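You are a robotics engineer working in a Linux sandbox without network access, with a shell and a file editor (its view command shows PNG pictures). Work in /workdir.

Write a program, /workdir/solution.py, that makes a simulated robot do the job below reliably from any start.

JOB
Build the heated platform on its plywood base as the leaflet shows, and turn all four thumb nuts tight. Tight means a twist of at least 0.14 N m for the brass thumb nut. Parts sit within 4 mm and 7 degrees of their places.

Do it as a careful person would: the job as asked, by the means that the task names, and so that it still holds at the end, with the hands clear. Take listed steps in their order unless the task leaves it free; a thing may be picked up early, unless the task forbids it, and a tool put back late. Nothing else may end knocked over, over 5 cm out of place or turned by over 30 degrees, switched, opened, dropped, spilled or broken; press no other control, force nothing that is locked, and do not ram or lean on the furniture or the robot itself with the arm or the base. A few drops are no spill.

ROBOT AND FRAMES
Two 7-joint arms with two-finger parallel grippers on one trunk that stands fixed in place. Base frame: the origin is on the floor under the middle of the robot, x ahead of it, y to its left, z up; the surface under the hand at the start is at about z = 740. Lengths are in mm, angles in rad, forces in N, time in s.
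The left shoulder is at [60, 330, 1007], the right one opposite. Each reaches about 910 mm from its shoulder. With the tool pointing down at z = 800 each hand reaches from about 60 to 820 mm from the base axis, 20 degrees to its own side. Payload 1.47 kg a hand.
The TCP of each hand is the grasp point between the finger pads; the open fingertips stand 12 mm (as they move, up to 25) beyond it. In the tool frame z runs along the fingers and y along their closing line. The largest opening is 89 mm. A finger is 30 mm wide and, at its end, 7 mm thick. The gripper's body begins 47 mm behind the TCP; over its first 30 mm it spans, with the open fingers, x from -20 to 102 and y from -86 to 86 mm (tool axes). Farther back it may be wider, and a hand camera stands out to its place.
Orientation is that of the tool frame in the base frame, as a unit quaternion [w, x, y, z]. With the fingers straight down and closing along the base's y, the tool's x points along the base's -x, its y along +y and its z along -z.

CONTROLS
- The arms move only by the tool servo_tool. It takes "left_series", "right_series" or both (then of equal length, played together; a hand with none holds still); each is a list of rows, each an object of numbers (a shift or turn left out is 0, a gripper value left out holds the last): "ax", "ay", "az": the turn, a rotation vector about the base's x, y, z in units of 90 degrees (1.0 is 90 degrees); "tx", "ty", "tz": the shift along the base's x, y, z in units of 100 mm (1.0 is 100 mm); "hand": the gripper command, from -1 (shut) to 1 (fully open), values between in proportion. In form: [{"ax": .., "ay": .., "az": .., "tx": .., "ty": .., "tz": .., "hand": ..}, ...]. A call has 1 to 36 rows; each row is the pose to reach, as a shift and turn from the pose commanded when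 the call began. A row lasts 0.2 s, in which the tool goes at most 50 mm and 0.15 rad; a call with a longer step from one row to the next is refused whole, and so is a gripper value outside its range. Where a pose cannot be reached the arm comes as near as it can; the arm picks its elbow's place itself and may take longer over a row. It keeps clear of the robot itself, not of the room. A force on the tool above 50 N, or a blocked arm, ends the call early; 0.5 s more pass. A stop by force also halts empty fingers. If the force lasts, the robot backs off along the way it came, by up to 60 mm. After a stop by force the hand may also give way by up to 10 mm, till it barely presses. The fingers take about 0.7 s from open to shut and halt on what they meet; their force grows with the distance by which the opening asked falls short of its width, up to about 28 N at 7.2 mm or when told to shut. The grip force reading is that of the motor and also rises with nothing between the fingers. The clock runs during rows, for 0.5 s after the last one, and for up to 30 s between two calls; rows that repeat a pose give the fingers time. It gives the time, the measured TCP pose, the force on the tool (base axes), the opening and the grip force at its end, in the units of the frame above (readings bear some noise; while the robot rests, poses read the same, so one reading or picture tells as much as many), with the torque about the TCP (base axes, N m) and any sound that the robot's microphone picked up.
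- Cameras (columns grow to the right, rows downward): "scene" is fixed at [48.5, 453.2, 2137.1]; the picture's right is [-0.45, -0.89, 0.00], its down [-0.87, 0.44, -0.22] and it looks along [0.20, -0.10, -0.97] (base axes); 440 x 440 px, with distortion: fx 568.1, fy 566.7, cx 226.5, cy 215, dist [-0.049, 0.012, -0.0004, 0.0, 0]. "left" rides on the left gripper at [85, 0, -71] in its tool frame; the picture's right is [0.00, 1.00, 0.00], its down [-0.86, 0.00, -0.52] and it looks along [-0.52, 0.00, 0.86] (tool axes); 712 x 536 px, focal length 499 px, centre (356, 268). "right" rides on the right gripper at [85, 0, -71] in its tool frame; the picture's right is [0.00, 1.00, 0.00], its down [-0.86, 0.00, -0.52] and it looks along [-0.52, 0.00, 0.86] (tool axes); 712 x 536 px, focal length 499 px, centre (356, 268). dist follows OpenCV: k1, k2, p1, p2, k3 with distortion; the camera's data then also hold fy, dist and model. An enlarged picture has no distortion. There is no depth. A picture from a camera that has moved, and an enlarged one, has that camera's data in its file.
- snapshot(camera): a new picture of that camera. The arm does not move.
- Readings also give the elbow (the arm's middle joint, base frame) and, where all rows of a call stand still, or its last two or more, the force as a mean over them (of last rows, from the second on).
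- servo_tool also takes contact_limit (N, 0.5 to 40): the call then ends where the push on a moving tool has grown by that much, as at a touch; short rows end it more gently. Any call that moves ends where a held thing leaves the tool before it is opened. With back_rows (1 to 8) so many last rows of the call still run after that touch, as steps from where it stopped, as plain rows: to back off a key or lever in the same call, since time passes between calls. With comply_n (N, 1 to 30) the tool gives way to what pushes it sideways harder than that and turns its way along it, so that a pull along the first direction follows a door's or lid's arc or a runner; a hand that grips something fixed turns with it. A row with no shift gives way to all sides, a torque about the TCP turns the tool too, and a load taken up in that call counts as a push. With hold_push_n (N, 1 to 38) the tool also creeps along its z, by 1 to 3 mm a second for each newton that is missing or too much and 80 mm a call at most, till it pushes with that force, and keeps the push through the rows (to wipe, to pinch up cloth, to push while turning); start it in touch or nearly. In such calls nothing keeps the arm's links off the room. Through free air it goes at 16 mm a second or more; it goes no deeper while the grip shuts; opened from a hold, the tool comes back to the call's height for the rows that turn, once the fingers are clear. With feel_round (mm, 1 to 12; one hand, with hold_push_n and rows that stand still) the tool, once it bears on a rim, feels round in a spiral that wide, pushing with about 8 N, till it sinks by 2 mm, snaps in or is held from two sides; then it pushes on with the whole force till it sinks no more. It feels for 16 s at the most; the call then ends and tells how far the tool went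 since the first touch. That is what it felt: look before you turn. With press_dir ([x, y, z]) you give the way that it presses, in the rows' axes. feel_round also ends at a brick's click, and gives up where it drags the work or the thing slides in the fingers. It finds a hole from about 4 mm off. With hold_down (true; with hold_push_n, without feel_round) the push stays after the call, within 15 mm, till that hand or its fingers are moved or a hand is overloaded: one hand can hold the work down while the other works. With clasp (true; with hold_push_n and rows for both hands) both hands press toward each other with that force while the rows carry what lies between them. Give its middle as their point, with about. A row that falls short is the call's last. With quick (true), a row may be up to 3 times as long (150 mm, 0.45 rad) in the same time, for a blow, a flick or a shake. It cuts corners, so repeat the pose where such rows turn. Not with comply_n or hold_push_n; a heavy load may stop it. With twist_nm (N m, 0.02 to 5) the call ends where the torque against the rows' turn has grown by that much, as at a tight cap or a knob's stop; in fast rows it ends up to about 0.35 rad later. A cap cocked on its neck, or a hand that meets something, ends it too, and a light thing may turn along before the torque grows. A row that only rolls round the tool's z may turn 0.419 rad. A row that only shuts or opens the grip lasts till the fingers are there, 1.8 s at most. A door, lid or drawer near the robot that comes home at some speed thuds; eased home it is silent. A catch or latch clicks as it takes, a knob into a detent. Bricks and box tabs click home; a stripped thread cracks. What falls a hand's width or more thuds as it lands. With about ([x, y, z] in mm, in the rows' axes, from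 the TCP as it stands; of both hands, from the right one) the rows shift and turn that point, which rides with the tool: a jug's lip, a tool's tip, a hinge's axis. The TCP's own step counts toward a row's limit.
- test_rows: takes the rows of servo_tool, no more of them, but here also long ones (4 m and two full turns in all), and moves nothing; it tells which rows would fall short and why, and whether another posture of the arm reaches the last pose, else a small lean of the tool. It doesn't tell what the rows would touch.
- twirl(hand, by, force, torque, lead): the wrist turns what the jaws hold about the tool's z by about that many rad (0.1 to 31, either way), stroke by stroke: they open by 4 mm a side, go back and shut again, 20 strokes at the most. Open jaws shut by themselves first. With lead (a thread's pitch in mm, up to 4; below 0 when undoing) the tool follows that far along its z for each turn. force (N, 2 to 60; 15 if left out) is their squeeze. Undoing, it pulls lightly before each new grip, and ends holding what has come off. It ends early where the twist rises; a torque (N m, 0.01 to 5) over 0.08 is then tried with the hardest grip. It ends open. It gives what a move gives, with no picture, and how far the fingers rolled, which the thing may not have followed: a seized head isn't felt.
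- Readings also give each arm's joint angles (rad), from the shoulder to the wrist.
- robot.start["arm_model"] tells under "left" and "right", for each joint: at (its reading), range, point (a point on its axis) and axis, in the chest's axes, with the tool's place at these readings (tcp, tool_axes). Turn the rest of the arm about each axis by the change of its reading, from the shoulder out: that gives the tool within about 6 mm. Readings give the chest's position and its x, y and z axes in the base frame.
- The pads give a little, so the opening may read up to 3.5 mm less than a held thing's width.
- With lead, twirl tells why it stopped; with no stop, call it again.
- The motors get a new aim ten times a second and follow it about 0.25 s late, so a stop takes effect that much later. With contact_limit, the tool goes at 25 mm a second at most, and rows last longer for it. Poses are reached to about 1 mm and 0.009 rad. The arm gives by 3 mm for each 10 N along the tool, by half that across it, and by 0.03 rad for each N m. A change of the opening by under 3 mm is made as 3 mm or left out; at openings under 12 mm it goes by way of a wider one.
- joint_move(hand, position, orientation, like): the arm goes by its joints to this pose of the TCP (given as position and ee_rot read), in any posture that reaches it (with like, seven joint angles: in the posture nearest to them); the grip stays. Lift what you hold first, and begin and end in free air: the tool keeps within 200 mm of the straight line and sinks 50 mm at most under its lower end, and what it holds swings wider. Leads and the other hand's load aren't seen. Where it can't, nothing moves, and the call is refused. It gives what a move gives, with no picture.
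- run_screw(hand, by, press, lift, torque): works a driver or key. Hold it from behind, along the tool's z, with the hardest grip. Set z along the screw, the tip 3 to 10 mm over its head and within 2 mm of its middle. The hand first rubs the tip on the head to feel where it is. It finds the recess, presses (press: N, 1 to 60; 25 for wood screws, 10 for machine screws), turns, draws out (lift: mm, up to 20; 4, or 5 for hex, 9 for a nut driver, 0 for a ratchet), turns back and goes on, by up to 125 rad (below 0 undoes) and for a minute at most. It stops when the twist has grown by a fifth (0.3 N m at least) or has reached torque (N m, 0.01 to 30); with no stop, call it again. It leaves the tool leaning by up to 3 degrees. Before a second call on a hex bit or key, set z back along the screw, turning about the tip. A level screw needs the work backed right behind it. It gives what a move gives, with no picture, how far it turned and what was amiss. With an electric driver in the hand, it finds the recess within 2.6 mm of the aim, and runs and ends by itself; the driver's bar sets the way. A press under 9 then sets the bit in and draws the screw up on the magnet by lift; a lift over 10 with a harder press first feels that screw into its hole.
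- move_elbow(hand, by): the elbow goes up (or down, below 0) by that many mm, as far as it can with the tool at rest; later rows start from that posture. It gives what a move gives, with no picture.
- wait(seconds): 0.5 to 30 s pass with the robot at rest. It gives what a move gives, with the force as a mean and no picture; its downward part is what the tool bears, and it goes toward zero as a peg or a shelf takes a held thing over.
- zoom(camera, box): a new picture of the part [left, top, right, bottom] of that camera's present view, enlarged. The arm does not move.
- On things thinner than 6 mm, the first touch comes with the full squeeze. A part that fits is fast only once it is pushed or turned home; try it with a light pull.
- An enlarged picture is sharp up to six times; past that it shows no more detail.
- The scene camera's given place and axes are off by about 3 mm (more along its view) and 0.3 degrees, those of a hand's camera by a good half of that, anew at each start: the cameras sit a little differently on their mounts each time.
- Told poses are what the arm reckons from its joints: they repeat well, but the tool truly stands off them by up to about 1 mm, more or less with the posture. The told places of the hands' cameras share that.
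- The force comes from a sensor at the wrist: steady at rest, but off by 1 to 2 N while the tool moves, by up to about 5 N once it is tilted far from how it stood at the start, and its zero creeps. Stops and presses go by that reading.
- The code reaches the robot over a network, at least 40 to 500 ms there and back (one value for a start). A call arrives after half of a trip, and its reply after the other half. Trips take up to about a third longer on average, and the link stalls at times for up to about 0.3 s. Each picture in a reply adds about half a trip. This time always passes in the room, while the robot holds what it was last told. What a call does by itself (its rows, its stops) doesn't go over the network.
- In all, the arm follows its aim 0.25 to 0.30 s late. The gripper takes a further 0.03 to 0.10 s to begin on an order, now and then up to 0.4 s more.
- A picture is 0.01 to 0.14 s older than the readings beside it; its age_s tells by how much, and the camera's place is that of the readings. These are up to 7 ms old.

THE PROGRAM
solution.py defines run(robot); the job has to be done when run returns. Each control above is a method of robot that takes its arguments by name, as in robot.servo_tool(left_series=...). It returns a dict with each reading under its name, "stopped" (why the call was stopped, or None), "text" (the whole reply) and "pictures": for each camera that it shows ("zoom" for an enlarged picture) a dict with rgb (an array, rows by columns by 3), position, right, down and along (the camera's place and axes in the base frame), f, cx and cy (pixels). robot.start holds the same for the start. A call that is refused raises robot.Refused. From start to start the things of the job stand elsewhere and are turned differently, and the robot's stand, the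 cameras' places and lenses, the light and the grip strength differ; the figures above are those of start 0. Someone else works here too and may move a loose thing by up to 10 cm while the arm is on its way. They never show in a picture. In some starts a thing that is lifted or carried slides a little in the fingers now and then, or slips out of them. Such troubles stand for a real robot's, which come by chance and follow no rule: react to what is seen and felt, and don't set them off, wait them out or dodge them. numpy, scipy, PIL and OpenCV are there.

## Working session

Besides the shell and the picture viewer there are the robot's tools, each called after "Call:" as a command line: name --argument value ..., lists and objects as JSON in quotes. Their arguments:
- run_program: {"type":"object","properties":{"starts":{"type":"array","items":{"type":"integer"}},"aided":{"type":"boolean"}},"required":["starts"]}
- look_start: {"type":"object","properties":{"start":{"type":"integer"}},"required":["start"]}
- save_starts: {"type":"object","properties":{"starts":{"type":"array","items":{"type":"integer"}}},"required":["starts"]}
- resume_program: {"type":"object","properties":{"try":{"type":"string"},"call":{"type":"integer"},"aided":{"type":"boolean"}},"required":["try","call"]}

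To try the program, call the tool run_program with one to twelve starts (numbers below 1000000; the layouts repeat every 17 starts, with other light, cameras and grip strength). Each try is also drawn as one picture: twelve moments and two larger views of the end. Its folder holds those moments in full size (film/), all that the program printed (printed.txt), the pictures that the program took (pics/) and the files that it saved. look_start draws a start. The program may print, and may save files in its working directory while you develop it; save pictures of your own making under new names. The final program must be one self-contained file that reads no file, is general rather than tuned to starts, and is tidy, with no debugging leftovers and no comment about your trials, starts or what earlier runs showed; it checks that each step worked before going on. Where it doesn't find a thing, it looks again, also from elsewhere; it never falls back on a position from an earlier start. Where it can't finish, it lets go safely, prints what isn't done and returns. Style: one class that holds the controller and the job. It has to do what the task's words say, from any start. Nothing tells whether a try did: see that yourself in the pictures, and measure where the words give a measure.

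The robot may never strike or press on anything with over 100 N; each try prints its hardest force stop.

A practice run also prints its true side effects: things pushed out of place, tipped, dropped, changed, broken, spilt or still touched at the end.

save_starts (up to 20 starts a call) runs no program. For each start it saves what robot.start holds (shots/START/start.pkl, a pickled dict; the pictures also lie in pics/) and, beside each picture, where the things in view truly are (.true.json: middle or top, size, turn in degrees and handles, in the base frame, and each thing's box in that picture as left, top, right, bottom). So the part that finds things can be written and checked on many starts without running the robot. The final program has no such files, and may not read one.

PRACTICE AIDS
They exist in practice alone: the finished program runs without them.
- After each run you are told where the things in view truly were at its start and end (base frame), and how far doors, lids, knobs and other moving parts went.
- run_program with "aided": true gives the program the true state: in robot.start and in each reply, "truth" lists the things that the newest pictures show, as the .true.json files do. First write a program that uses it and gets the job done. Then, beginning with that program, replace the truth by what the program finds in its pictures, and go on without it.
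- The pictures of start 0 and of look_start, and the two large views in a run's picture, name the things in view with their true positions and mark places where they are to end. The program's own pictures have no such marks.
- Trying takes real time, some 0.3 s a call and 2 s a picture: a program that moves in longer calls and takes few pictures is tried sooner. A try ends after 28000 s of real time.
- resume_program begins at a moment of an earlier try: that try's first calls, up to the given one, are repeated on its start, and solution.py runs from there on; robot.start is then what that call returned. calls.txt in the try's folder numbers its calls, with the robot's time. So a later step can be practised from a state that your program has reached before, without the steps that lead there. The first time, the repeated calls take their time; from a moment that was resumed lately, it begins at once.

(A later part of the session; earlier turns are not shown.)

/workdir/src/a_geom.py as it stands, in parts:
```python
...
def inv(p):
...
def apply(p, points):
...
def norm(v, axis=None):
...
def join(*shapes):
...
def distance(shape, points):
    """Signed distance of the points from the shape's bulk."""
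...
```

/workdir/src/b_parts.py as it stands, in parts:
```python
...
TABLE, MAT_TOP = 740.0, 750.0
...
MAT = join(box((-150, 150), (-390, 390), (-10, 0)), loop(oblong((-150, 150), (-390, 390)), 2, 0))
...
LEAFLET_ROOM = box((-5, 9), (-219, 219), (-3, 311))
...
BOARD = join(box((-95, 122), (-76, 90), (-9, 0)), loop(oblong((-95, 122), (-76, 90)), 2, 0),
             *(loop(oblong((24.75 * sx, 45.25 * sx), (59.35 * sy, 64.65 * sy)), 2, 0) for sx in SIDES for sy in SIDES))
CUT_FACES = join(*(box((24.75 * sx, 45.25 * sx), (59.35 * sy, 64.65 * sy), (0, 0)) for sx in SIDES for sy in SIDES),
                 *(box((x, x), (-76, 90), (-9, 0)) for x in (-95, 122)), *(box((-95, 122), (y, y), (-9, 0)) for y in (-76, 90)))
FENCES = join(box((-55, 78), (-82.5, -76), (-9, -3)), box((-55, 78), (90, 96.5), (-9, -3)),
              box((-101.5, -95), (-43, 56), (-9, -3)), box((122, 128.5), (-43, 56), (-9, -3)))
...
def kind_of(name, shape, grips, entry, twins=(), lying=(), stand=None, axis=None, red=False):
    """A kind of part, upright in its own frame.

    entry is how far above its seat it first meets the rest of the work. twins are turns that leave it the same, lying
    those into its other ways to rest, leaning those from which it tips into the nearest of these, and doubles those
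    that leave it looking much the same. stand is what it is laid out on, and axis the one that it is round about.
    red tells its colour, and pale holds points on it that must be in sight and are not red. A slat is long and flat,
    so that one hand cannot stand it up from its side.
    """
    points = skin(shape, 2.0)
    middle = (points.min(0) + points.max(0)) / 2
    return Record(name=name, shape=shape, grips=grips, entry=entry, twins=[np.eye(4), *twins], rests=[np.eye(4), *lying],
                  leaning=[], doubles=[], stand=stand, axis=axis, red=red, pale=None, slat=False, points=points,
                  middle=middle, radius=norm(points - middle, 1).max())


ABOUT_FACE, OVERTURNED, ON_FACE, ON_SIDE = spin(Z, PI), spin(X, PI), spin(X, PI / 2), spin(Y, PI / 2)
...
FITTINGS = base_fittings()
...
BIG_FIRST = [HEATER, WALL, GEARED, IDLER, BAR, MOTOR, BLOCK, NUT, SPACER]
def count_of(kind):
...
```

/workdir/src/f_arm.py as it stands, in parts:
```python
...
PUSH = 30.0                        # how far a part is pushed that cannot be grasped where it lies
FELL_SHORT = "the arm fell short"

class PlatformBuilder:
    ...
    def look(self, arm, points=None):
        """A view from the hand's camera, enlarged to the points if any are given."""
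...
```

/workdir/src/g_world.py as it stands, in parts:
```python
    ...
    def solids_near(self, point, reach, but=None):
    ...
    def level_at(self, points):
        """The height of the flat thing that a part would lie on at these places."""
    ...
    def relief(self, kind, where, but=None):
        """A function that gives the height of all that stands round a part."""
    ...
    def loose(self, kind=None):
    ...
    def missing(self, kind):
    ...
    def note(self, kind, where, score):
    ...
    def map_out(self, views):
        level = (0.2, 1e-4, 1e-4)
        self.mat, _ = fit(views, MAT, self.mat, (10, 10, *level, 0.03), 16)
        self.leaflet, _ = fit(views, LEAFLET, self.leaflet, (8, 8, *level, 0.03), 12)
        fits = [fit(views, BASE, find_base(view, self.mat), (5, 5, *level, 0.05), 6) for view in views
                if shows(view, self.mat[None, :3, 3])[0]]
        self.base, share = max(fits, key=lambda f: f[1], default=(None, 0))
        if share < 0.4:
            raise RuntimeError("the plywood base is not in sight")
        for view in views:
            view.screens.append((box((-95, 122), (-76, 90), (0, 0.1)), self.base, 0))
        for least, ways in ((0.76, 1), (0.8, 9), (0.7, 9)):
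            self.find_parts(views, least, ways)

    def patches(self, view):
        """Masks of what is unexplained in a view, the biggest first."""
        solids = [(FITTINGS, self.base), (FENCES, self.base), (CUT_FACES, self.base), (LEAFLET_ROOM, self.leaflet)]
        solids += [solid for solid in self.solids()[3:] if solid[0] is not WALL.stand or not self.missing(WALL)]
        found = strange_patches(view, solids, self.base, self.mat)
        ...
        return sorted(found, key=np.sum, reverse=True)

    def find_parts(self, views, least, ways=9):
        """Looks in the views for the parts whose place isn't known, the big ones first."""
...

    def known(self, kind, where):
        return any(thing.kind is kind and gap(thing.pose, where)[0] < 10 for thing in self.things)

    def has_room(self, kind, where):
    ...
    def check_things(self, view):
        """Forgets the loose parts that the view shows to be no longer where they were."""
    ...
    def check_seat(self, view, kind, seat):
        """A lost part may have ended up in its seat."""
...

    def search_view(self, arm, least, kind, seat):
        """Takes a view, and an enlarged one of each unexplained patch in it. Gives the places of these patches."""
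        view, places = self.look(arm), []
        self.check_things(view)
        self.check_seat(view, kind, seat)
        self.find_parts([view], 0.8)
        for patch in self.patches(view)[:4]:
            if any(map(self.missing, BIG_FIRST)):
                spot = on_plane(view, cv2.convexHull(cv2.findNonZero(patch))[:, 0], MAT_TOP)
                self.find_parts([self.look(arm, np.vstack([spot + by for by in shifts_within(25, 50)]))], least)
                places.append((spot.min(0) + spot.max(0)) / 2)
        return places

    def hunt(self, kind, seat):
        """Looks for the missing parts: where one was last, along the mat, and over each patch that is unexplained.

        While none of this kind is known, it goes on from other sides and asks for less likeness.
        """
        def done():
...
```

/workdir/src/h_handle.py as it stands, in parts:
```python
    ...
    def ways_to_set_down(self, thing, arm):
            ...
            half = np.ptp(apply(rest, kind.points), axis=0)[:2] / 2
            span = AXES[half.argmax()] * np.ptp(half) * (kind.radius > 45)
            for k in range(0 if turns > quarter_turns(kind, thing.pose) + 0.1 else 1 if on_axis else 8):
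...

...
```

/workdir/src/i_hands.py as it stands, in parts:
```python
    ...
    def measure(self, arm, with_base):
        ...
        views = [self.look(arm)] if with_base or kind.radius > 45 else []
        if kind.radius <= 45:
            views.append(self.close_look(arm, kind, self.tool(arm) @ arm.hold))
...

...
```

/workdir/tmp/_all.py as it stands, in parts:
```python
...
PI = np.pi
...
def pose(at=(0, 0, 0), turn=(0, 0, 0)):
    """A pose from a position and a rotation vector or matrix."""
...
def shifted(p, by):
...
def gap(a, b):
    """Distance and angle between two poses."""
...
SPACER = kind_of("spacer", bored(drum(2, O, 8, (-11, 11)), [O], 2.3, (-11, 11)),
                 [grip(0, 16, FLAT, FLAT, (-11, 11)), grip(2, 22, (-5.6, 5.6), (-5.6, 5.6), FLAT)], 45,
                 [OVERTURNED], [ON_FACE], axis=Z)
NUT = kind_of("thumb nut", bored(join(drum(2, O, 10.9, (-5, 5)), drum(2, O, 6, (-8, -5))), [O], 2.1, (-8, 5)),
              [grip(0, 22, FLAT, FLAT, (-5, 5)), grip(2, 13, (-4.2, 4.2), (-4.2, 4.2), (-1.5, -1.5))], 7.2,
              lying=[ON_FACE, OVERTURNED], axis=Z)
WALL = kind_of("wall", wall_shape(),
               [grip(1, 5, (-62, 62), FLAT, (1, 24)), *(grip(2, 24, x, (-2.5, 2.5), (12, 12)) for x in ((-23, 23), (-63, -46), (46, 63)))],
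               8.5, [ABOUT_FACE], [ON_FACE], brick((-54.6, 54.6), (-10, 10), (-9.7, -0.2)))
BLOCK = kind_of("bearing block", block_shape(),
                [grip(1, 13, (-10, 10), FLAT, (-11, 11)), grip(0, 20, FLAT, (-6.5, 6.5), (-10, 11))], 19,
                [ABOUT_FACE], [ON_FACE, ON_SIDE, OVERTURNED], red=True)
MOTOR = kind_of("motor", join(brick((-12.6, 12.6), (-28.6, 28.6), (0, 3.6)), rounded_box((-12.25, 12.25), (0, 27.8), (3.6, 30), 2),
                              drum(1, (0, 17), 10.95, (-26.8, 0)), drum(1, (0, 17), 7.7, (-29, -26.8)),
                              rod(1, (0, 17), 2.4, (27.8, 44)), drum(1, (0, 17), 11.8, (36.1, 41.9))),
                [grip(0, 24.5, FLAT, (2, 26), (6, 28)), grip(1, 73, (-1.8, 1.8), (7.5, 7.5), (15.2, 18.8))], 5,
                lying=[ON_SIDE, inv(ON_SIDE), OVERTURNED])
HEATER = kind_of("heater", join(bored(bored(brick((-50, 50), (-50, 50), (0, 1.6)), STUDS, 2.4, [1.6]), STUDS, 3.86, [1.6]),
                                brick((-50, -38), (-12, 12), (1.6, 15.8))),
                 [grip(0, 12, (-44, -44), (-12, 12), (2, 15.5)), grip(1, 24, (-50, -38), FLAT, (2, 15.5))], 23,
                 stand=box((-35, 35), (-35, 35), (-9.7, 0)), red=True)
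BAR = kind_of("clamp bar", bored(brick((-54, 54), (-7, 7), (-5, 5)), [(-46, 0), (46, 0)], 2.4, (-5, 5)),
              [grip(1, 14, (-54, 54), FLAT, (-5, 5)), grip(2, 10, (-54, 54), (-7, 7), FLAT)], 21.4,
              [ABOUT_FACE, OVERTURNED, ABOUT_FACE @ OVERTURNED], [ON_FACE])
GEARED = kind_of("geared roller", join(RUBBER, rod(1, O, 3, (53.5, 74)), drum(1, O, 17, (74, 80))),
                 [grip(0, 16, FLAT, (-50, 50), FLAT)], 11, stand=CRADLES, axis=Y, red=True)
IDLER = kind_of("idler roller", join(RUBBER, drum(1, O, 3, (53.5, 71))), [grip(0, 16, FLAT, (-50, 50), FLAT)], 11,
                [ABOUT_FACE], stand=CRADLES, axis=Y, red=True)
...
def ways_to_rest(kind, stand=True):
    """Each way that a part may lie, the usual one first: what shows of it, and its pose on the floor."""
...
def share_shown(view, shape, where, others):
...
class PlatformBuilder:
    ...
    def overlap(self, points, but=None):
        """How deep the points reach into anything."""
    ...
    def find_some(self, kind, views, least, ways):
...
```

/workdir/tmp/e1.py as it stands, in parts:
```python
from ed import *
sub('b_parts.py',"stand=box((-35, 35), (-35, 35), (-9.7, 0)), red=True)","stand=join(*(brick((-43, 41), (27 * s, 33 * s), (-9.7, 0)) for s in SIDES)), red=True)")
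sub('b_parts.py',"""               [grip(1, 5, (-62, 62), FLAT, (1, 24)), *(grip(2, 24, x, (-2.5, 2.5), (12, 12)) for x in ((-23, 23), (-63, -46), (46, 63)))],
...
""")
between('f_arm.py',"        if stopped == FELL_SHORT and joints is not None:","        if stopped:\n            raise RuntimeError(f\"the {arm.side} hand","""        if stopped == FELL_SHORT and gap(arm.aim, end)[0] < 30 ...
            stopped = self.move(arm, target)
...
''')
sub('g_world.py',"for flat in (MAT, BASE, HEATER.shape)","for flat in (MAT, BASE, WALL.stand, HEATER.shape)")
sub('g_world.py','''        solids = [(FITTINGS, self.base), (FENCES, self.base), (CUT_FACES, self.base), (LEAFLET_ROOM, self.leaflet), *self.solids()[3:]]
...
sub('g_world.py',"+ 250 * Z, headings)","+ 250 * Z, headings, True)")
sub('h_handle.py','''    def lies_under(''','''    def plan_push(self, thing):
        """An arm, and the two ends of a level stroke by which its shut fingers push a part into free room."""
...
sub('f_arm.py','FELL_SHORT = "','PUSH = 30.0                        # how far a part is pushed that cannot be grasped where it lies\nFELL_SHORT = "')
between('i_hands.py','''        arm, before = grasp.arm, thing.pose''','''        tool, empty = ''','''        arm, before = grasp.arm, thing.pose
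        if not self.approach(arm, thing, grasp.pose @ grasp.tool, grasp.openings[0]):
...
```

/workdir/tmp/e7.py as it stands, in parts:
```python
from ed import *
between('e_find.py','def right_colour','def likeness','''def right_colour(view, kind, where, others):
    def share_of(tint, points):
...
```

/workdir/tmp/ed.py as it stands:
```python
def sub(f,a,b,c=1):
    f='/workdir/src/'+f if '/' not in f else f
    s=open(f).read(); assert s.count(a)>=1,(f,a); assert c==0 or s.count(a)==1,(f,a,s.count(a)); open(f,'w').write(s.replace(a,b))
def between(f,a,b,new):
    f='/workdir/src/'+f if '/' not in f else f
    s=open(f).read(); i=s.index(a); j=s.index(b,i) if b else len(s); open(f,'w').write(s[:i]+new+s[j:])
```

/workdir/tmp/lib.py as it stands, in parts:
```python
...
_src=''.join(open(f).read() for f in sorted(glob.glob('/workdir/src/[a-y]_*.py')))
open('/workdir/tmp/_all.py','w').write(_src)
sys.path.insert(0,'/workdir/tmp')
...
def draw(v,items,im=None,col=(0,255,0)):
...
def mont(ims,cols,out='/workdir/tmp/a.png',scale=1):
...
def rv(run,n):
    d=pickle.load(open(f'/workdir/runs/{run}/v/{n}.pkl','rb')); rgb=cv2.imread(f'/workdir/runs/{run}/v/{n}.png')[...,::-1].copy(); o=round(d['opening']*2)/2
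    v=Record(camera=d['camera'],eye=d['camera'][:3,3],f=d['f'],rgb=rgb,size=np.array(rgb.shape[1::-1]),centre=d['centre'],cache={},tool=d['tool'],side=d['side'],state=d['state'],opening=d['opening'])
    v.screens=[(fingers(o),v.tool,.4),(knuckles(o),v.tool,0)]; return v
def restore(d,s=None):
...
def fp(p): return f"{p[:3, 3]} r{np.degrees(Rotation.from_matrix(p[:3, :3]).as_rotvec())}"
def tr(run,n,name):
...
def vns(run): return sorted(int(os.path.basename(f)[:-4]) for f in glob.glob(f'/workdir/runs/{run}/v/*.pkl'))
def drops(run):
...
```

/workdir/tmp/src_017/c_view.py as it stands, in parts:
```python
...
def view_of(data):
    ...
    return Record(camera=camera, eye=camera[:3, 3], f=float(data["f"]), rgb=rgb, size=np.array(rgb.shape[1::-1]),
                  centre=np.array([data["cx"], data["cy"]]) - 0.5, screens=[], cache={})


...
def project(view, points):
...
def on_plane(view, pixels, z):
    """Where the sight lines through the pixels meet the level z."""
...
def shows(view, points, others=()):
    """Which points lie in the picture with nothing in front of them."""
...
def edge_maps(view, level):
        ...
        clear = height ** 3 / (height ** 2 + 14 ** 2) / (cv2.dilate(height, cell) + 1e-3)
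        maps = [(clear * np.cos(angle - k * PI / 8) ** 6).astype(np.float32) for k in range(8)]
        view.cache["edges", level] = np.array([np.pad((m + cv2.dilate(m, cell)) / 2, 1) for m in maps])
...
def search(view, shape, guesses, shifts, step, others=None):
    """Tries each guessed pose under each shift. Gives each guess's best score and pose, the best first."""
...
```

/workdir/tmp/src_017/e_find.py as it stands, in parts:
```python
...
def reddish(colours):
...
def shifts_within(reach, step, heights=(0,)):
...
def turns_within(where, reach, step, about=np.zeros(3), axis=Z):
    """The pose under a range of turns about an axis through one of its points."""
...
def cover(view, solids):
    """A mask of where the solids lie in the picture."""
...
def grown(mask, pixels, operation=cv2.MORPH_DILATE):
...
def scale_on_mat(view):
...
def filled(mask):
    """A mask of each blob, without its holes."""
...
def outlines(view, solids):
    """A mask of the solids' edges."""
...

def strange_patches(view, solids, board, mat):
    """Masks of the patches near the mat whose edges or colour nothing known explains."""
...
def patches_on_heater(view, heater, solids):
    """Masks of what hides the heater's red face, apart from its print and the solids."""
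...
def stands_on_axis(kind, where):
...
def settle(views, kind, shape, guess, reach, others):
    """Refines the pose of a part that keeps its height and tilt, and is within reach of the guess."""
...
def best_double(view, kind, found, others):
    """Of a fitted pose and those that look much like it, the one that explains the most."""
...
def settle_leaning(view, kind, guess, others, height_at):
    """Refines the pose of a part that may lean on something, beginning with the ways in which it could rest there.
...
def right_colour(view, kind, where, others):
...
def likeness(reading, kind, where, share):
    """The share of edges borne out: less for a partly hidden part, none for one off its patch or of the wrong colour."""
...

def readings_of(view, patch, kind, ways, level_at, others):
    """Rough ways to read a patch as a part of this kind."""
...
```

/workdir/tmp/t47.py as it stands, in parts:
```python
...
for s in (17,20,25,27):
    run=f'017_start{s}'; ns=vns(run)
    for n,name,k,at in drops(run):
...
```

```bash
cd /workdir/tmp; cat > t49.py <<'E'
from lib import *
NAMES={k.name:k for k in BIG_FIRST}
def trial(run,n,name,at,verbose=False):
    kind=NAMES[name]; ns=[x for x in vns(run) if x>n]; out=[]; tried=0
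    for m in ns[:14]:
        T=tr(run,m,name.split()[-1] if name!='bearing block' else 'block')
        if not T: continue
        if not out and not tried: t=min(T,key=lambda t:norm(np.array(t['centre'])-at)); c=np.array(t['centre'],float)
        v=rv(run,m); px=project(v,c)
        b=restore(v.state)
        if not b.missing(kind): break
        if not(70<px[0]<642 and 70<px[1]<450): continue
        tried+=1; old=list(b.things); t0=time.time()
        b.find_parts([v],0.74)
        new=[x for x in b.things if all(x is not o for o in old) and x.kind is kind]
        out.append(f"{m}{'z' if v.f>520 else ''}:"+(','.join(f"{x.score:.2f}/{norm(apply(x.pose,kind.middle)-c):.0f}" for x in new) or '-')+f'({time.time()-t0:.0f}s)')
        if any(norm(apply(x.pose,kind.middle)-c)<5 for x in new) or tried>2: break
    print(run,n,name,t['centre'],t['yaw'],t['tilt'],' '.join(out),flush=True)
if __name__=='__main__':
  for run in sys.argv[2:]:
    for n,name,k,at in drops(run):
        if sys.argv[1] in name or sys.argv[1]=='all':
            try: trial(run,n,name,at)
            except UnboundLocalError: print(run,n,name,'no truth')
E
export OMP_NUM_THREADS=1; python3 -c "import lib"; (timeout 560 python3 t49.py wall 017_start17 017_start25 > o1.txt 2>&1 &  timeout 560 python3 t49.py wall 017_start20 017_start27 > o2.txt 2>&1; wait); cat o1.txt o2.txt
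```

```text
017_start17 145 wall [511.0, 433.0, 772.0] -94.0 7 154:0.83/1(4s)
017_start17 160 wall [504.0, 437.0, 772.0] -99.0 7 170:-(0s) 171z:0.83/2(3s)
017_start17 177 wall [495.0, 383.0, 773.0] -97.0 8 181:-(0s)
017_start17 189 wall [498.0, 387.0, 773.0] -95.0 8 193:-(0s) 198:-(1s) 199z:-(3s)
017_start17 209 wall [499.0, 384.0, 773.0] -93.0 8 213:-(0s) 214z:-(0s) 218:-(2s)
017_start17 230 wall [480.0, 332.0, 776.0] -83.0 0 234:-(0s) 235z:-(0s) 240:0.82/0(2s)
017_start17 245 wall [494.0, 336.0, 762.0] -80.0 90 249:-(0s) 255:-(0s) 258z:-(1s)
017_start17 276 wall [494.0, 90.0, 768.0] -91.0 2 281z:-(4s) 285:-(2s) 286z:-(4s)
017_start17 321 wall [489.0, 83.0, 768.0] -97.0 9 327z:-(1s) 335:-(5s) 336z:-(6s)
017_start17 381 wall [488.0, 84.0, 768.0] -98.0 12 387z:-(0s) 394:-(2s) 395z:-(6s)
017_start17 430 wall [441.0, 167.0, 785.0] -97.0 12 453:-(1s) 454z:-(0s)
017_start25 98 wall [629.0, 447.0, 776.0] -90.0 0 110:0.89/2(4s)
017_start25 123 wall [631.0, -68.0, 776.0] -90.0 0 
017_start25 373 wall [627.0, -63.0, 776.0] -90.0 0 393:0.86/1(4s)
017_start20 356 wall [629.0, 648.0, 776.0] -90.0 0 372:0.88/1(6s)
017_start20 387 wall [610.0, 236.0, 771.0] -89.0 7 391:0.91/1(9s)
017_start20 419 wall [600.0, 314.0, 776.0] -89.0 0 423:-(8s) 424z:-(11s) 429:-(3s)
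017_start27 184 wall [626.0, 556.0, 773.0] -90.0 8 196:0.87/2(8s)
017_start27 210 wall [602.0, 144.0, 752.0] -96.0 90 214:-(4s) 216:-(1s) 234:-(1s)
017_start27 225 wall [602.0, 139.0, 752.0] -98.0 90 230z:-(3s) 234:-(1s)
017_start27 254 wall [600.0, 136.0, 752.0] -101.0 90 264:-(1s)
017_start27 284 wall [570.0, 117.0, 768.0] -122.0 27 289z:-(3s) 291:0.83/0(2s)
017_start27 359 wall [517.0, 228.0, 773.0] -116.0 93 363:-(0s) 364z:-(0s) 369:-(1s)
```

```bash
cd /workdir/tmp; cat > t50.py <<'E'
from lib import *
ims=[]
for a in sys.argv[1:]:
    s,n=a.split(':'); run=s if '_' in s else f'017_start{s}'; v=rv(run,int(n)); b=restore(v.state)
    im=v.rgb[...,::-1].copy()
    for p in b.patches(v): cv2.drawContours(im,cv2.findContours(p,cv2.RETR_EXTERNAL,cv2.CHAIN_APPROX_NONE)[0],-1,(255,0,255),1)
    im=draw(v,[(t.kind.shape,t.pose) for t in b.loose()],im)
    cv2.putText(im,a,(2,24),0,.9,(0,0,255),2); ims.append(im)
mont(ims,3,scale=0.75)
E
OMP_NUM_THREADS=1 python3 t50.py 17:181 17:198 17:249 17:285 20:423 27:214 27:230 27:264 27:363
```

```text
(no output)
```

View /workdir/tmp/a.png

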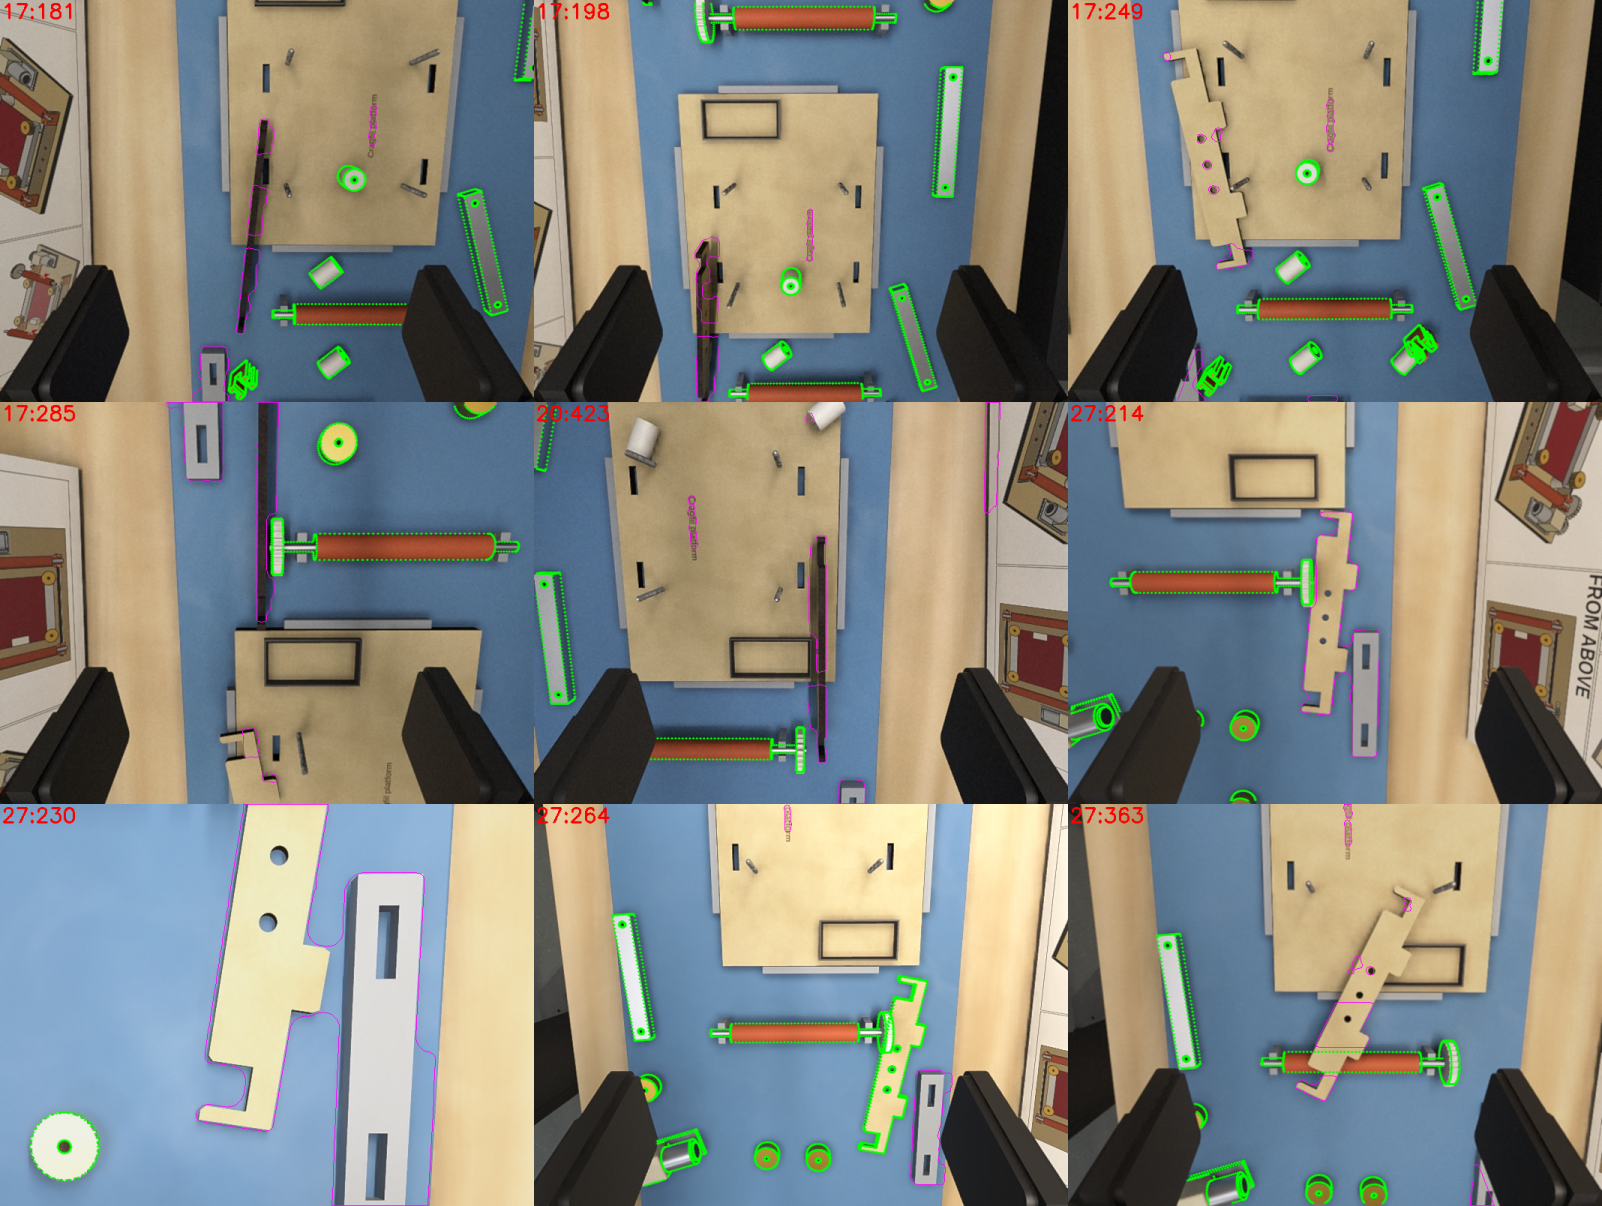

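```bash
cd /workdir/tmp; cat > t51.py <<'E'
from lib import *
import _all
K=dict(S=SPACER, W=WALL, B=BLOCK, M=MOTOR, H=HEATER, C=BAR, N=NUT, G=GEARED, I=IDLER)
for a in sys.argv[1:]:
    s,n,k=a.split(':'); run=s if '_' in s else f'017_start{s}'; v=rv(run,int(n)); b=restore(v.state); kind=K[k]
    print(a,'missing',b.missing(kind),[ (t['centre'],t['yaw'],t['tilt']) for t in tr(run,int(n),kind.name.split()[-1])])
    L=likeness
    def lk(r,kind,where,share):
        x=L(r,kind,where,share)
        if share!=1: print('   ',fp(where),'rough %.2f share %.2f like %.2f'%(getattr(r,'score',0),share,x),'shown %.2f'%share_shown(r.view,r.shape,where,r.others),'overlap %.1f'%b.overlap(apply(where,kind.points[::2])))
        elif not x: print('    rej',fp(where),'%.2f'%r.score)
        return x
    _all.likeness=lk
    np.set_printoptions(precision=0)
    b.find_some(kind,[v],0.74,ways_to_rest(kind)); _all.likeness=L
E
OMP_NUM_THREADS=1 python3 t51.py 27:214:W 20:423:W
```

```text
27:214:W missing 2 [([626.0, 556.0, 773.0], -90.0, 8), ([602.0, 144.0, 752.0], -96.0, 90)]
    rej [590. 174. 758.] r[ 0.  0. 84.] 0.64
    rej [613. 219. 758.] r[ 0.  0. 90.] 0.60
    rej [643.  76. 759.] r[  0.   0. -84.] 0.59
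    [588. 176. 759.] r[ 0.  0. 84.] rough 0.58 share 0.42 like 0.00 shown 0.99 overlap 3.0
    [616. 145. 769.] r[  0.  -0. -85.] rough 0.57 share 0.32 like 0.32 shown 1.00 overlap -1.2
    [611. 143. 768.] r[  0.  -0. -85.] rough 0.57 share 0.35 like 0.35 shown 1.00 overlap -3.3
    [619. 123. 753.] r[ -0.  -4. -90.] rough 0.35 share 0.34 like 0.00 shown 1.00 overlap 4.2
    [616. 145. 758.] r[ -1.   1. -86.] rough 0.32 share 0.23 like 0.22 shown 0.88 overlap 1.2
    [588. 180. 761.] r[-1.  5. 84.] rough 0.00 share 0.45 like 0.00 shown 0.94 overlap 3.8
20:423:W missing 2 [([629.0, 648.0, 776.0], -90.0, 0), ([600.0, 314.0, 776.0], -89.0, 0)]
    rej [605. 314. 767.] r[ 0.  0. 90.] 0.72
    rej [601. 319. 767.] r[  0.   0. -84.] 0.71
    rej [605. 342. 768.] r[ 0.  0. 84.] 0.66
    rej [605. 319. 768.] r[  0.   0. -90.] 0.66
    rej [592. 281. 758.] r[ 0.  0. 90.] 0.61
    rej [606. 276. 758.] r[  0.   0. -90.] 0.60
    rej [606. 271. 759.] r[  0.   0. -84.] 0.59
    rej [606. 276. 759.] r[ 0.  0. 90.] 0.58
    rej [612. 390. 761.] r[ 70. -68. -68.] 0.45
    rej [609. 314. 761.] r[ 67. -72. -72.] 0.44
    rej [610. 274. 752.] r[ 67. -72. -72.] 0.43
    rej [590. 270. 752.] r[70. 68. 68.] 0.42
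    rej [727. 422. 748.] r[  0.   0. -84.] 0.40
    rej [726. 426. 750.] r[  0.   0. -79.] 0.39
    rej [726. 422. 750.] r[  0.   0. -84.] 0.39
    rej [722. 426. 748.] r[  0.   0. -79.] 0.38
    rej [730. 421. 742.] r[64. 77. 77.] 0.37
    rej [730. 422. 742.] r[67. 72. 72.] 0.34
```

```bash
cd /workdir/tmp; cat > e2.py <<'E'
from ed import *
sub('c_view.py',"screens=[], cache={})","screens=[], cache={}, explained=None)")
sub('c_view.py','''        maps = [(clear * np.cos''','''        if view.explained is not None:
            clear = np.minimum(clear, 1 - 0.7 * cv2.resize(view.explained, clear.shape[::-1], interpolation=cv2.INTER_AREA))
        maps = [(clear * np.cos''')
sub('e_find.py','''def strange_patches(''','''def muted(view, solids, flats):
    """The same view, in which a search gives little weight to the solids and to the edges of the flats."""
    explained = grown(cover(view, solids) | outlines(view, flats), 1 + 1.5 * scale_on_mat(view))
    return Record(**{**vars(view), "cache": {}, "explained": explained.astype(np.float32)})


def merged(view, patches, reach):
    """The patches, widened by reach so that the pieces of one thing join up."""
    apart = cv2.distanceTransform(np.uint8(sum(patches, np.zeros(view.rgb.shape[:2])) == 0), cv2.DIST_L2, 3)
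    return filled(np.uint8(apart < reach * scale_on_mat(view)))


def strange_patches(''')
between('e_find.py','def readings_of(','\n\n\n# ----','''def readings_of(view, patch, kind, ways, level_at, others, fineness=16):
    """Rough ways to read a patch as a part of this kind: the likeliest ones, and the best for each way to lie."""
    step, scale = max(2.0, kind.radius / fineness), scale_on_mat(view)
    red = np.sum(reddish(view.rgb[patch > 0].astype(float)))
    extent = max(cv2.minAreaRect(cv2.findNonZero(patch))[1]) / scale
    if extent < 0.8 * min(kind.radius, 60) or (red if kind.red else patch.sum() - red) < 30 * scale ** 2:
        return []
    pitch, room = max(int(step * scale), 1), grown(patch, 3 * scale)
    cells = np.argwhere(room[::pitch, ::pitch])[:, ::-1] * pitch
    found = []
    for level, (way, (shape, rest)) in itertools.product(np.unique(level_at(on_plane(view, cells, MAT_TOP + 5))), enumerate(ways)):
        places = on_plane(view, cells, level + apply(rest, kind.middle)[2]) * [1, 1, 0]
        places = places[np.any([level_at(places + by) == level for by in shifts_within(0.3 * kind.radius, 99)], 0)]
        if len(places):
            guess = shifted(rest, places.mean(0) + level * Z)
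            alike = any(gap(ABOUT_FACE @ rest, rest @ twin)[1] < 0.1 for twin in kind.twins)
            reach = 0 if stands_on_axis(kind, guess) else PI / 2 if alike else PI
            guesses = turns_within(guess, reach, 1.6 * step / kind.radius, kind.middle)
            found += [Record(score=score, view=view, room=room, shape=shape, pose=where, way=way, reach=1.3 * step, others=others)
                      for score, where in search(view, shape, guesses, places - places.mean(0), step)[:2]]
    return leading(found, 6)


def leading(readings, count):
    """So many of the best readings, and the best one of each other way to lie."""
    ranked = sorted(readings, key=lambda r: -r.score)
    return [r for k, r in enumerate(ranked) if k < count or all(r.way != other.way for other in ranked[:k])]''')
between('g_world.py','    def patches(','    def known(','''    def explained(self):
        """The solids that account for what a picture shows in their place. A lost wall may stand on an empty stand."""
        fixed = [(FITTINGS, self.base), (FENCES, self.base), (CUT_FACES, self.base), (LEAFLET_ROOM, self.leaflet)]
        return fixed + [solid for solid in self.solids()[3:] if solid[0] is not WALL.stand or not self.missing(WALL)]

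    def patches(self, view):
        """Masks of what is unexplained in a view, the biggest first."""
        solids = self.explained()
        found = strange_patches(view, solids, self.base, self.mat)
        for heater in (thing.pose for thing in self.things if thing.kind is HEATER):
            found += patches_on_heater(view, heater, [solid for solid in solids[4:] if solid[1][2, 3] > heater[2, 3] + 2])
        return sorted(found, key=np.sum, reverse=True)

    def find_parts(self, views, least, kinds=BIG_FIRST, ways=9, thorough=False):
        """Looks in the views for the parts whose place isn't known, the big ones first."""
        for kind in kinds:
            while self.missing(kind) and self.find_some(kind, views, least, ways_to_rest(kind)[:ways], thorough):
                pass

    def readings_in(self, view, kind, ways, thorough):
        patches, found = self.patches(view), []
        if thorough and kind.big:
            patches = merged(view, patches, 0.3 * kind.radius)
            view = muted(view, self.explained(), [(MAT, self.mat), (BOARD, self.base), *self.stands])
        for patch in patches:
            place = on_plane(view, np.argwhere(patch).mean(0)[::-1], MAT_TOP)
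            others = self.solids_near(place, kind.radius * (1 + thorough) + 50)
            found += readings_of(view, patch, kind, ways, self.level_at, others, FINE if thorough else 16)
        return found

    def find_some(self, kind, views, least, ways, thorough):
        """Notes the parts of a kind that are at least so like it. If thorough, they may lean or lie across things."""
        rough, fine, wanted = [r for view in views for r in self.readings_in(view, kind, ways, thorough)], [], self.missing(kind)
        for r in leading(rough, 10 + 8 * wanted):
            sure = [f for f in fine if f.score > 0.88 and self.has_room(kind, f.pose)]
            if (len(sure) < wanted and all(gap(f.pose, r.pose)[0] > 14 for f in sure)
                    and any(likeness(r, kind, r.pose @ turn, 1) for turn in [np.eye(4), *kind.doubles])):
                found = settle([r.view], kind, r.shape, r.pose, r.reach, r.others)
                r.pose, share = found if right_colour(r.view, kind, found[0], r.others) else best_double(r.view, kind, found, r.others)
                r.score = likeness(r, kind, r.pose, share)
                fine.append(r)
        if thorough and not any(f.score > 0.85 and self.has_room(kind, f.pose) for f in fine):
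            for f in leading(fine, 3):
                where, share = settle_leaning(f.view, kind, f.pose, f.others, self.relief(kind, f.pose))
                fine.append(Record(pose=where, shape=kind.shape, score=likeness(f, kind, where, share)))
        for f in sorted(fine, key=lambda f: -f.score):
            ghost = any(k is kind and gap(where, f.pose)[0] < 8 for k, where in self.ghosts)
            if f.score > (0.85 if ghost else least) and self.missing(kind) and self.has_room(kind, f.pose):
                self.note(kind, f.pose, f.score)
                if f.shape is not kind.shape and sum(shape is kind.stand for shape, _ in self.stands) < count_of(kind):
                    self.stands.append((kind.stand, f.pose))
        return self.missing(kind) < wanted

''')
sub('g_world.py',"self.find_parts(views, least, ways)","self.find_parts(views, least, ways=ways)")
between('g_world.py','    def search_view(','    def hunt(','''    def search_view(self, arm, least, kind, seat):
        """Takes a view and, for small parts, an enlarged one of each unexplained patch. Gives the patches' places."""
        view, places = self.look(arm), []
        self.check_things(view)
        self.check_seat(view, kind, seat)
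        self.find_parts([view], 0.8)
        self.find_parts([view], least, [k for k in BIG_FIRST if k.big], thorough=True)
        small = [k for k in BIG_FIRST if not k.big]
        for patch in self.patches(view)[:4]:
            spot = on_plane(view, cv2.convexHull(cv2.findNonZero(patch))[:, 0], MAT_TOP)
            places.append((spot.min(0) + spot.max(0)) / 2)
            if any(map(self.missing, small)):
                close = self.look(arm, np.vstack([spot + by for by in shifts_within(25, 50)]))
                self.find_parts([close], least, small, thorough=True)
        return places

''')
sub('b_parts.py',"""    middle = (points.min(0) + points.max(0)) / 2
""","""    middle = (points.min(0) + points.max(0)) / 2
    radius = norm(points - middle, 1).max()
""")
sub('b_parts.py',"middle=middle, radius=norm(points - middle, 1).max())","middle=middle, radius=radius, big=radius > 45)")
sub('h_handle.py',"(kind.radius > 45)","kind.big")
sub('i_hands.py',"kind.radius > 45","kind.big")
sub('i_hands.py',"if kind.radius <= 45:","if not kind.big:")
sub('f_arm.py','FELL_SHORT = "','FINE = 24\nFELL_SHORT = "')
sub('/workdir/tmp/lib.py',"cache={},tool","cache={},explained=None,tool")
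E
python3 e2.py
cat > t49.py <<'E'
from lib import *
import _all
NAMES={k.name:k for k in BIG_FIRST}
def cases(run,only):
  for n,name,k,at in drops(run):
    if only not in name and only!='all': continue
    kind=NAMES[name]; ns=[x for x in vns(run) if x>n]; c=None; tried=0
    for m in ns[:14]:
        T=tr(run,m,name.split()[-1])
        if not T: continue
        if c is None: t=min(T,key=lambda t:norm(np.array(t['centre'])-at)); c=np.array(t['centre'],float)
        v=rv(run,m); b=restore(v.state)
        if not b.missing(kind) or any(gap(x.pose,pose(c))[0]<25 for x in b.things if x.kind is kind): break
        if v.f>520: continue
        d=np.array([np.cos(np.radians(t['yaw'])),np.sin(np.radians(t['yaw'])),0])*kind.radius*.8*kind.big
        if shows(v,np.array([c+d*f for f in np.linspace(-1,1,7)])).mean()<0.99: continue
        yield n,m,kind,t,c,v,b
        tried+=1
        if tried>1: break
if __name__=='__main__':
  _all.FINE=int(os.environ.get('FINE',24))
  for run in sys.argv[2:]:
    for n,m,kind,t,c,v,b in cases(run,sys.argv[1]):
        old=list(b.things); t0=time.time()
        b.find_parts([v],0.8,[kind]); t1=time.time(); b.find_parts([v],0.64,[kind],thorough=True)
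        new=[x for x in b.things if all(x is not o for o in old)]
        print(run[4:],m,kind.name,t['centre'],t['yaw'],t['tilt'],','.join(f"{x.score:.2f}/{norm(apply(x.pose,kind.middle)-c):.0f}" for x in new) or '-',f'({t1-t0:.0f}+{time.time()-t1:.0f}s)',flush=True)
E
export OMP_NUM_THREADS=1; python3 -c "import lib"; (timeout 560 python3 t49.py wall 017_start17 > o1.txt 2>&1 &  timeout 560 python3 t49.py wall 017_start20 017_start27 017_start25 > o2.txt 2>&1; wait); cat o1.txt o2.txt
```

```text
Traceback (most recent call last):
  File "/workdir/tmp/t49.py", line 23, in <module>
    for n,m,kind,t,c,v,b in cases(run,sys.argv[1]):
                            ~~~~~^^^^^^^^^^^^^^^^^
  File "/workdir/tmp/t49.py", line 15, in cases
    d=np.array([np.cos(np.radians(t['yaw'])),np.sin(np.radians(t['yaw'])),0])*kind.radius*.8*kind.big
                                                                                             ^^^^^^^^
AttributeError: 'types.SimpleNamespace' object has no attribute 'big'
Traceback (most recent call last):
  File "/workdir/tmp/t49.py", line 1, in <module>
    from lib import *
  File "/workdir/tmp/lib.py", line 6, in <module>
    np.set_printoptions(precision=3,suppress=True,linewidth=170)
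    ^^
NameError: name 'np' is not definedTraceback (most recent call last):
  File "/workdir/tmp/e2.py", line 19, in <module>
    between('e_find.py','def readings_of(','\n\n\n# ----','''def readings_of(view, patch, kind, ways, level_at, others, fineness=16):
    ~~~~~~~^^^^^^^^^^^^^^^^^^^^^^^^^^^^^^^^^^^^^^^^^^^^^^^^^^^^^^^^^^^^^^^^^^^^^^^^^^^^^^^^^^^^^^^^^^^^^^^^^^^^^^^^^^^^^^^^^^^^^^^^^^
        """Rough ways to read a patch as a part of this kind: the likeliest ones, and the best for each way to lie."""
        ^^^^^^^^^^^^^^^^^^^^^^^^^^^^^^^^^^^^^^^^^^^^^^^^^^^^^^^^^^^^^^^^^^^^^^^^^^^^^^^^^^^^^^^^^^^^^^^^^^^^^^^^^^^^^^
    ...<23 lines>...
        ranked = sorted(readings, key=lambda r: -r.score)
        ^^^^^^^^^^^^^^^^^^^^^^^^^^^^^^^^^^^^^^^^^^^^^^^^^
        return [r for k, r in enumerate(ranked) if k < count or all(r.way != other.way for other in ranked[:k])]''')
        ^^^^^^^^^^^^^^^^^^^^^^^^^^^^^^^^^^^^^^^^^^^^^^^^^^^^^^^^^^^^^^^^^^^^^^^^^^^^^^^^^^^^^^^^^^^^^^^^^^^^^^^^^^^^
  File "/workdir/tmp/ed.py", line 6, in between
    s=open(f).read(); i=s.index(a); j=s.index(b,i) if b else len(s); open(f,'w').write(s[:i]+new+s[j:])
                                      ~~~~~~~^^^^^
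ValueError: substring not found
```

```bash
cd /workdir/tmp; python3 - <<'E'
s=open('e2.py').read()
i=s.index("between('e_find.py','def readings_of(")
s="from ed import *\n"+s[i:].replace("'def readings_of(','\\n\\n\\n# ----'","'def readings_of(',None").replace("for other in ranked[:k])]''')","for other in ranked[:k])]\n''')")
exec(s)
l=open('lib.py').read().replace("open('/workdir/tmp/_all.py','w').write(_src)","if open('/workdir/tmp/_all.py').read()!=_src: open('/workdir/tmp/_all.py','w').write(_src)")
open('lib.py','w').write(l)
E
export OMP_NUM_THREADS=1; python3 -c "import lib"; (timeout 560 python3 t49.py wall 017_start17 > o1.txt 2>&1 &  timeout 560 python3 t49.py wall 017_start20 017_start27 017_start25 > o2.txt 2>&1; wait); cat o1.txt o2.txt
```

```text
start17 154 wall [511.0, 433.0, 772.0] -94.0 7 0.83/1 (1+7s)
start17 170 wall [504.0, 437.0, 772.0] -99.0 7 0.82/1 (1+7s)
start17 181 wall [495.0, 383.0, 773.0] -97.0 8 0.85/8 (0+2s)
start17 193 wall [498.0, 387.0, 773.0] -95.0 8 0.88/6 (0+3s)
start17 198 wall [498.0, 387.0, 773.0] -95.0 8 0.81/2 (0+7s)
start17 213 wall [499.0, 384.0, 773.0] -93.0 8 0.93/2 (0+11s)
start17 218 wall [499.0, 384.0, 773.0] -93.0 8 0.82/1 (0+9s)
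start17 234 wall [480.0, 332.0, 776.0] -83.0 0 0.94/1 (0+2s)
start17 240 wall [480.0, 332.0, 776.0] -83.0 0 0.82/0 (0+0s)
start17 249 wall [494.0, 336.0, 762.0] -80.0 90 - (0+11s)
start17 255 wall [494.0, 336.0, 762.0] -80.0 90 - (0+7s)
start17 335 wall [489.0, 83.0, 768.0] -97.0 9 0.76/16,0.70/4 (1+6s)
start17 394 wall [488.0, 84.0, 768.0] -98.0 12 0.71/18 (1+8s)
start17 453 wall [441.0, 167.0, 785.0] -97.0 12 - (1+4s)
start20 372 wall [629.0, 648.0, 776.0] -90.0 0 0.89/1 (1+6s)
start20 391 wall [610.0, 236.0, 771.0] -89.0 7 0.88/5,0.76/17 (1+3s)
start20 423 wall [600.0, 314.0, 776.0] -89.0 0 0.89/1 (1+5s)
start20 429 wall [600.0, 314.0, 776.0] -89.0 0 - (0+5s)
start27 196 wall [626.0, 556.0, 773.0] -90.0 8 0.87/1 (1+8s)
start27 214 wall [602.0, 144.0, 752.0] -96.0 90 0.97/1 (1+6s)
start27 297 wall [570.0, 117.0, 768.0] -122.0 27 0.75/2 (1+11s)
start27 363 wall [517.0, 228.0, 773.0] -116.0 93 0.92/1 (0+8s)
start27 378 wall [517.0, 228.0, 773.0] -116.0 93 0.90/1 (1+10s)
start25 110 wall [629.0, 447.0, 776.0] -90.0 0 0.89/2 (1+6s)
start25 393 wall [627.0, -63.0, 776.0] -90.0 0 0.86/1 (1+5s)
```

```bash
cd /workdir/tmp; python3 - <<'E'
from ed import *
sub('g_world.py',"        return any(thing.kind is kind and gap(thing.pose, where)[0] < 10 for thing in self.things)","""        return any(np.median(distance(kind.shape, apply(inv(thing.pose) @ where, kind.points))) < 4
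                   for thing in self.things if thing.kind is kind)""")
sub('/workdir/tmp/t51.py',"b.find_some(kind,[v],0.74,ways_to_rest(kind))","b.find_some(kind,[v],0.64,ways_to_rest(kind),True)")
E
OMP_NUM_THREADS=1 python3 t51.py 17:249:W 20:429:W | grep -v rej; python3 t50.py 17:255 20:429 17:453
```

```text
17:249:W missing 1 [([494.0, 336.0, 762.0], -80.0, 90), ([531.0, 28.0, 767.0], -90.0, 0)]
    [485. 335. 762.] r[64. 77. 77.] rough 0.48 share 0.90 like 0.77 shown 0.59 overlap 4.3
    [482. 335. 771.] r[64. 77. 77.] rough 0.47 share 0.64 like 0.64 shown 1.00 overlap 0.1
    [485. 335. 762.] r[64. 77. 77.] rough 0.43 share 0.90 like 0.77 shown 0.59 overlap 4.3
    [482. 335. 771.] r[64. 77. 77.] rough 0.39 share 0.64 like 0.64 shown 1.00 overlap 0.1
    [483. 334. 767.] r[ -0.  -0. -81.] rough 0.37 share 0.34 like 0.31 shown 0.80 overlap 3.4
    [486. 334. 759.] r[  0.  -0. -81.] rough 0.33 share 0.30 like 0.28 shown 0.76 overlap 4.6
    [485. 335. 762.] r[64. 77. 76.] rough 0.77 share 0.80 like 0.68 shown 0.59 overlap 4.0
    [485. 335. 761.] r[63. 76. 77.] rough 0.77 share 0.80 like 0.68 shown 0.59 overlap 4.6
    [485. 335. 761.] r[63. 76. 77.] rough 0.64 share 0.81 like 0.69 shown 0.59 overlap 4.6
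    [485. 335. 761.] r[-73.  61. -62.] rough 0.31 share 0.80 like 0.68 shown 0.59 overlap 4.5
    [485. 335. 761.] r[-73.  61. -62.] rough 0.28 share 0.80 like 0.78 shown 0.89 overlap 4.6
20:429:W missing 2 [([629.0, 648.0, 776.0], -90.0, 0), ([600.0, 314.0, 776.0], -89.0, 0)]
    [602. 318. 761.] r[ 70. -69. -69.] rough 0.39 share 0.40 like 0.00 shown 0.93 overlap 6.8
    [598. 282. 752.] r[69. 69. 69.] rough 0.34 share 0.24 like 0.21 shown 0.59 overlap 5.0
    [597. 293. 742.] r[74. 86. 61.] rough 0.21 share 0.56 like 0.00 shown 0.07 overlap 5.0
    [603. 311. 752.] r[ 67. -72. -64.] rough 0.00 share 0.51 like 0.00 shown 0.25 overlap 7.7
```

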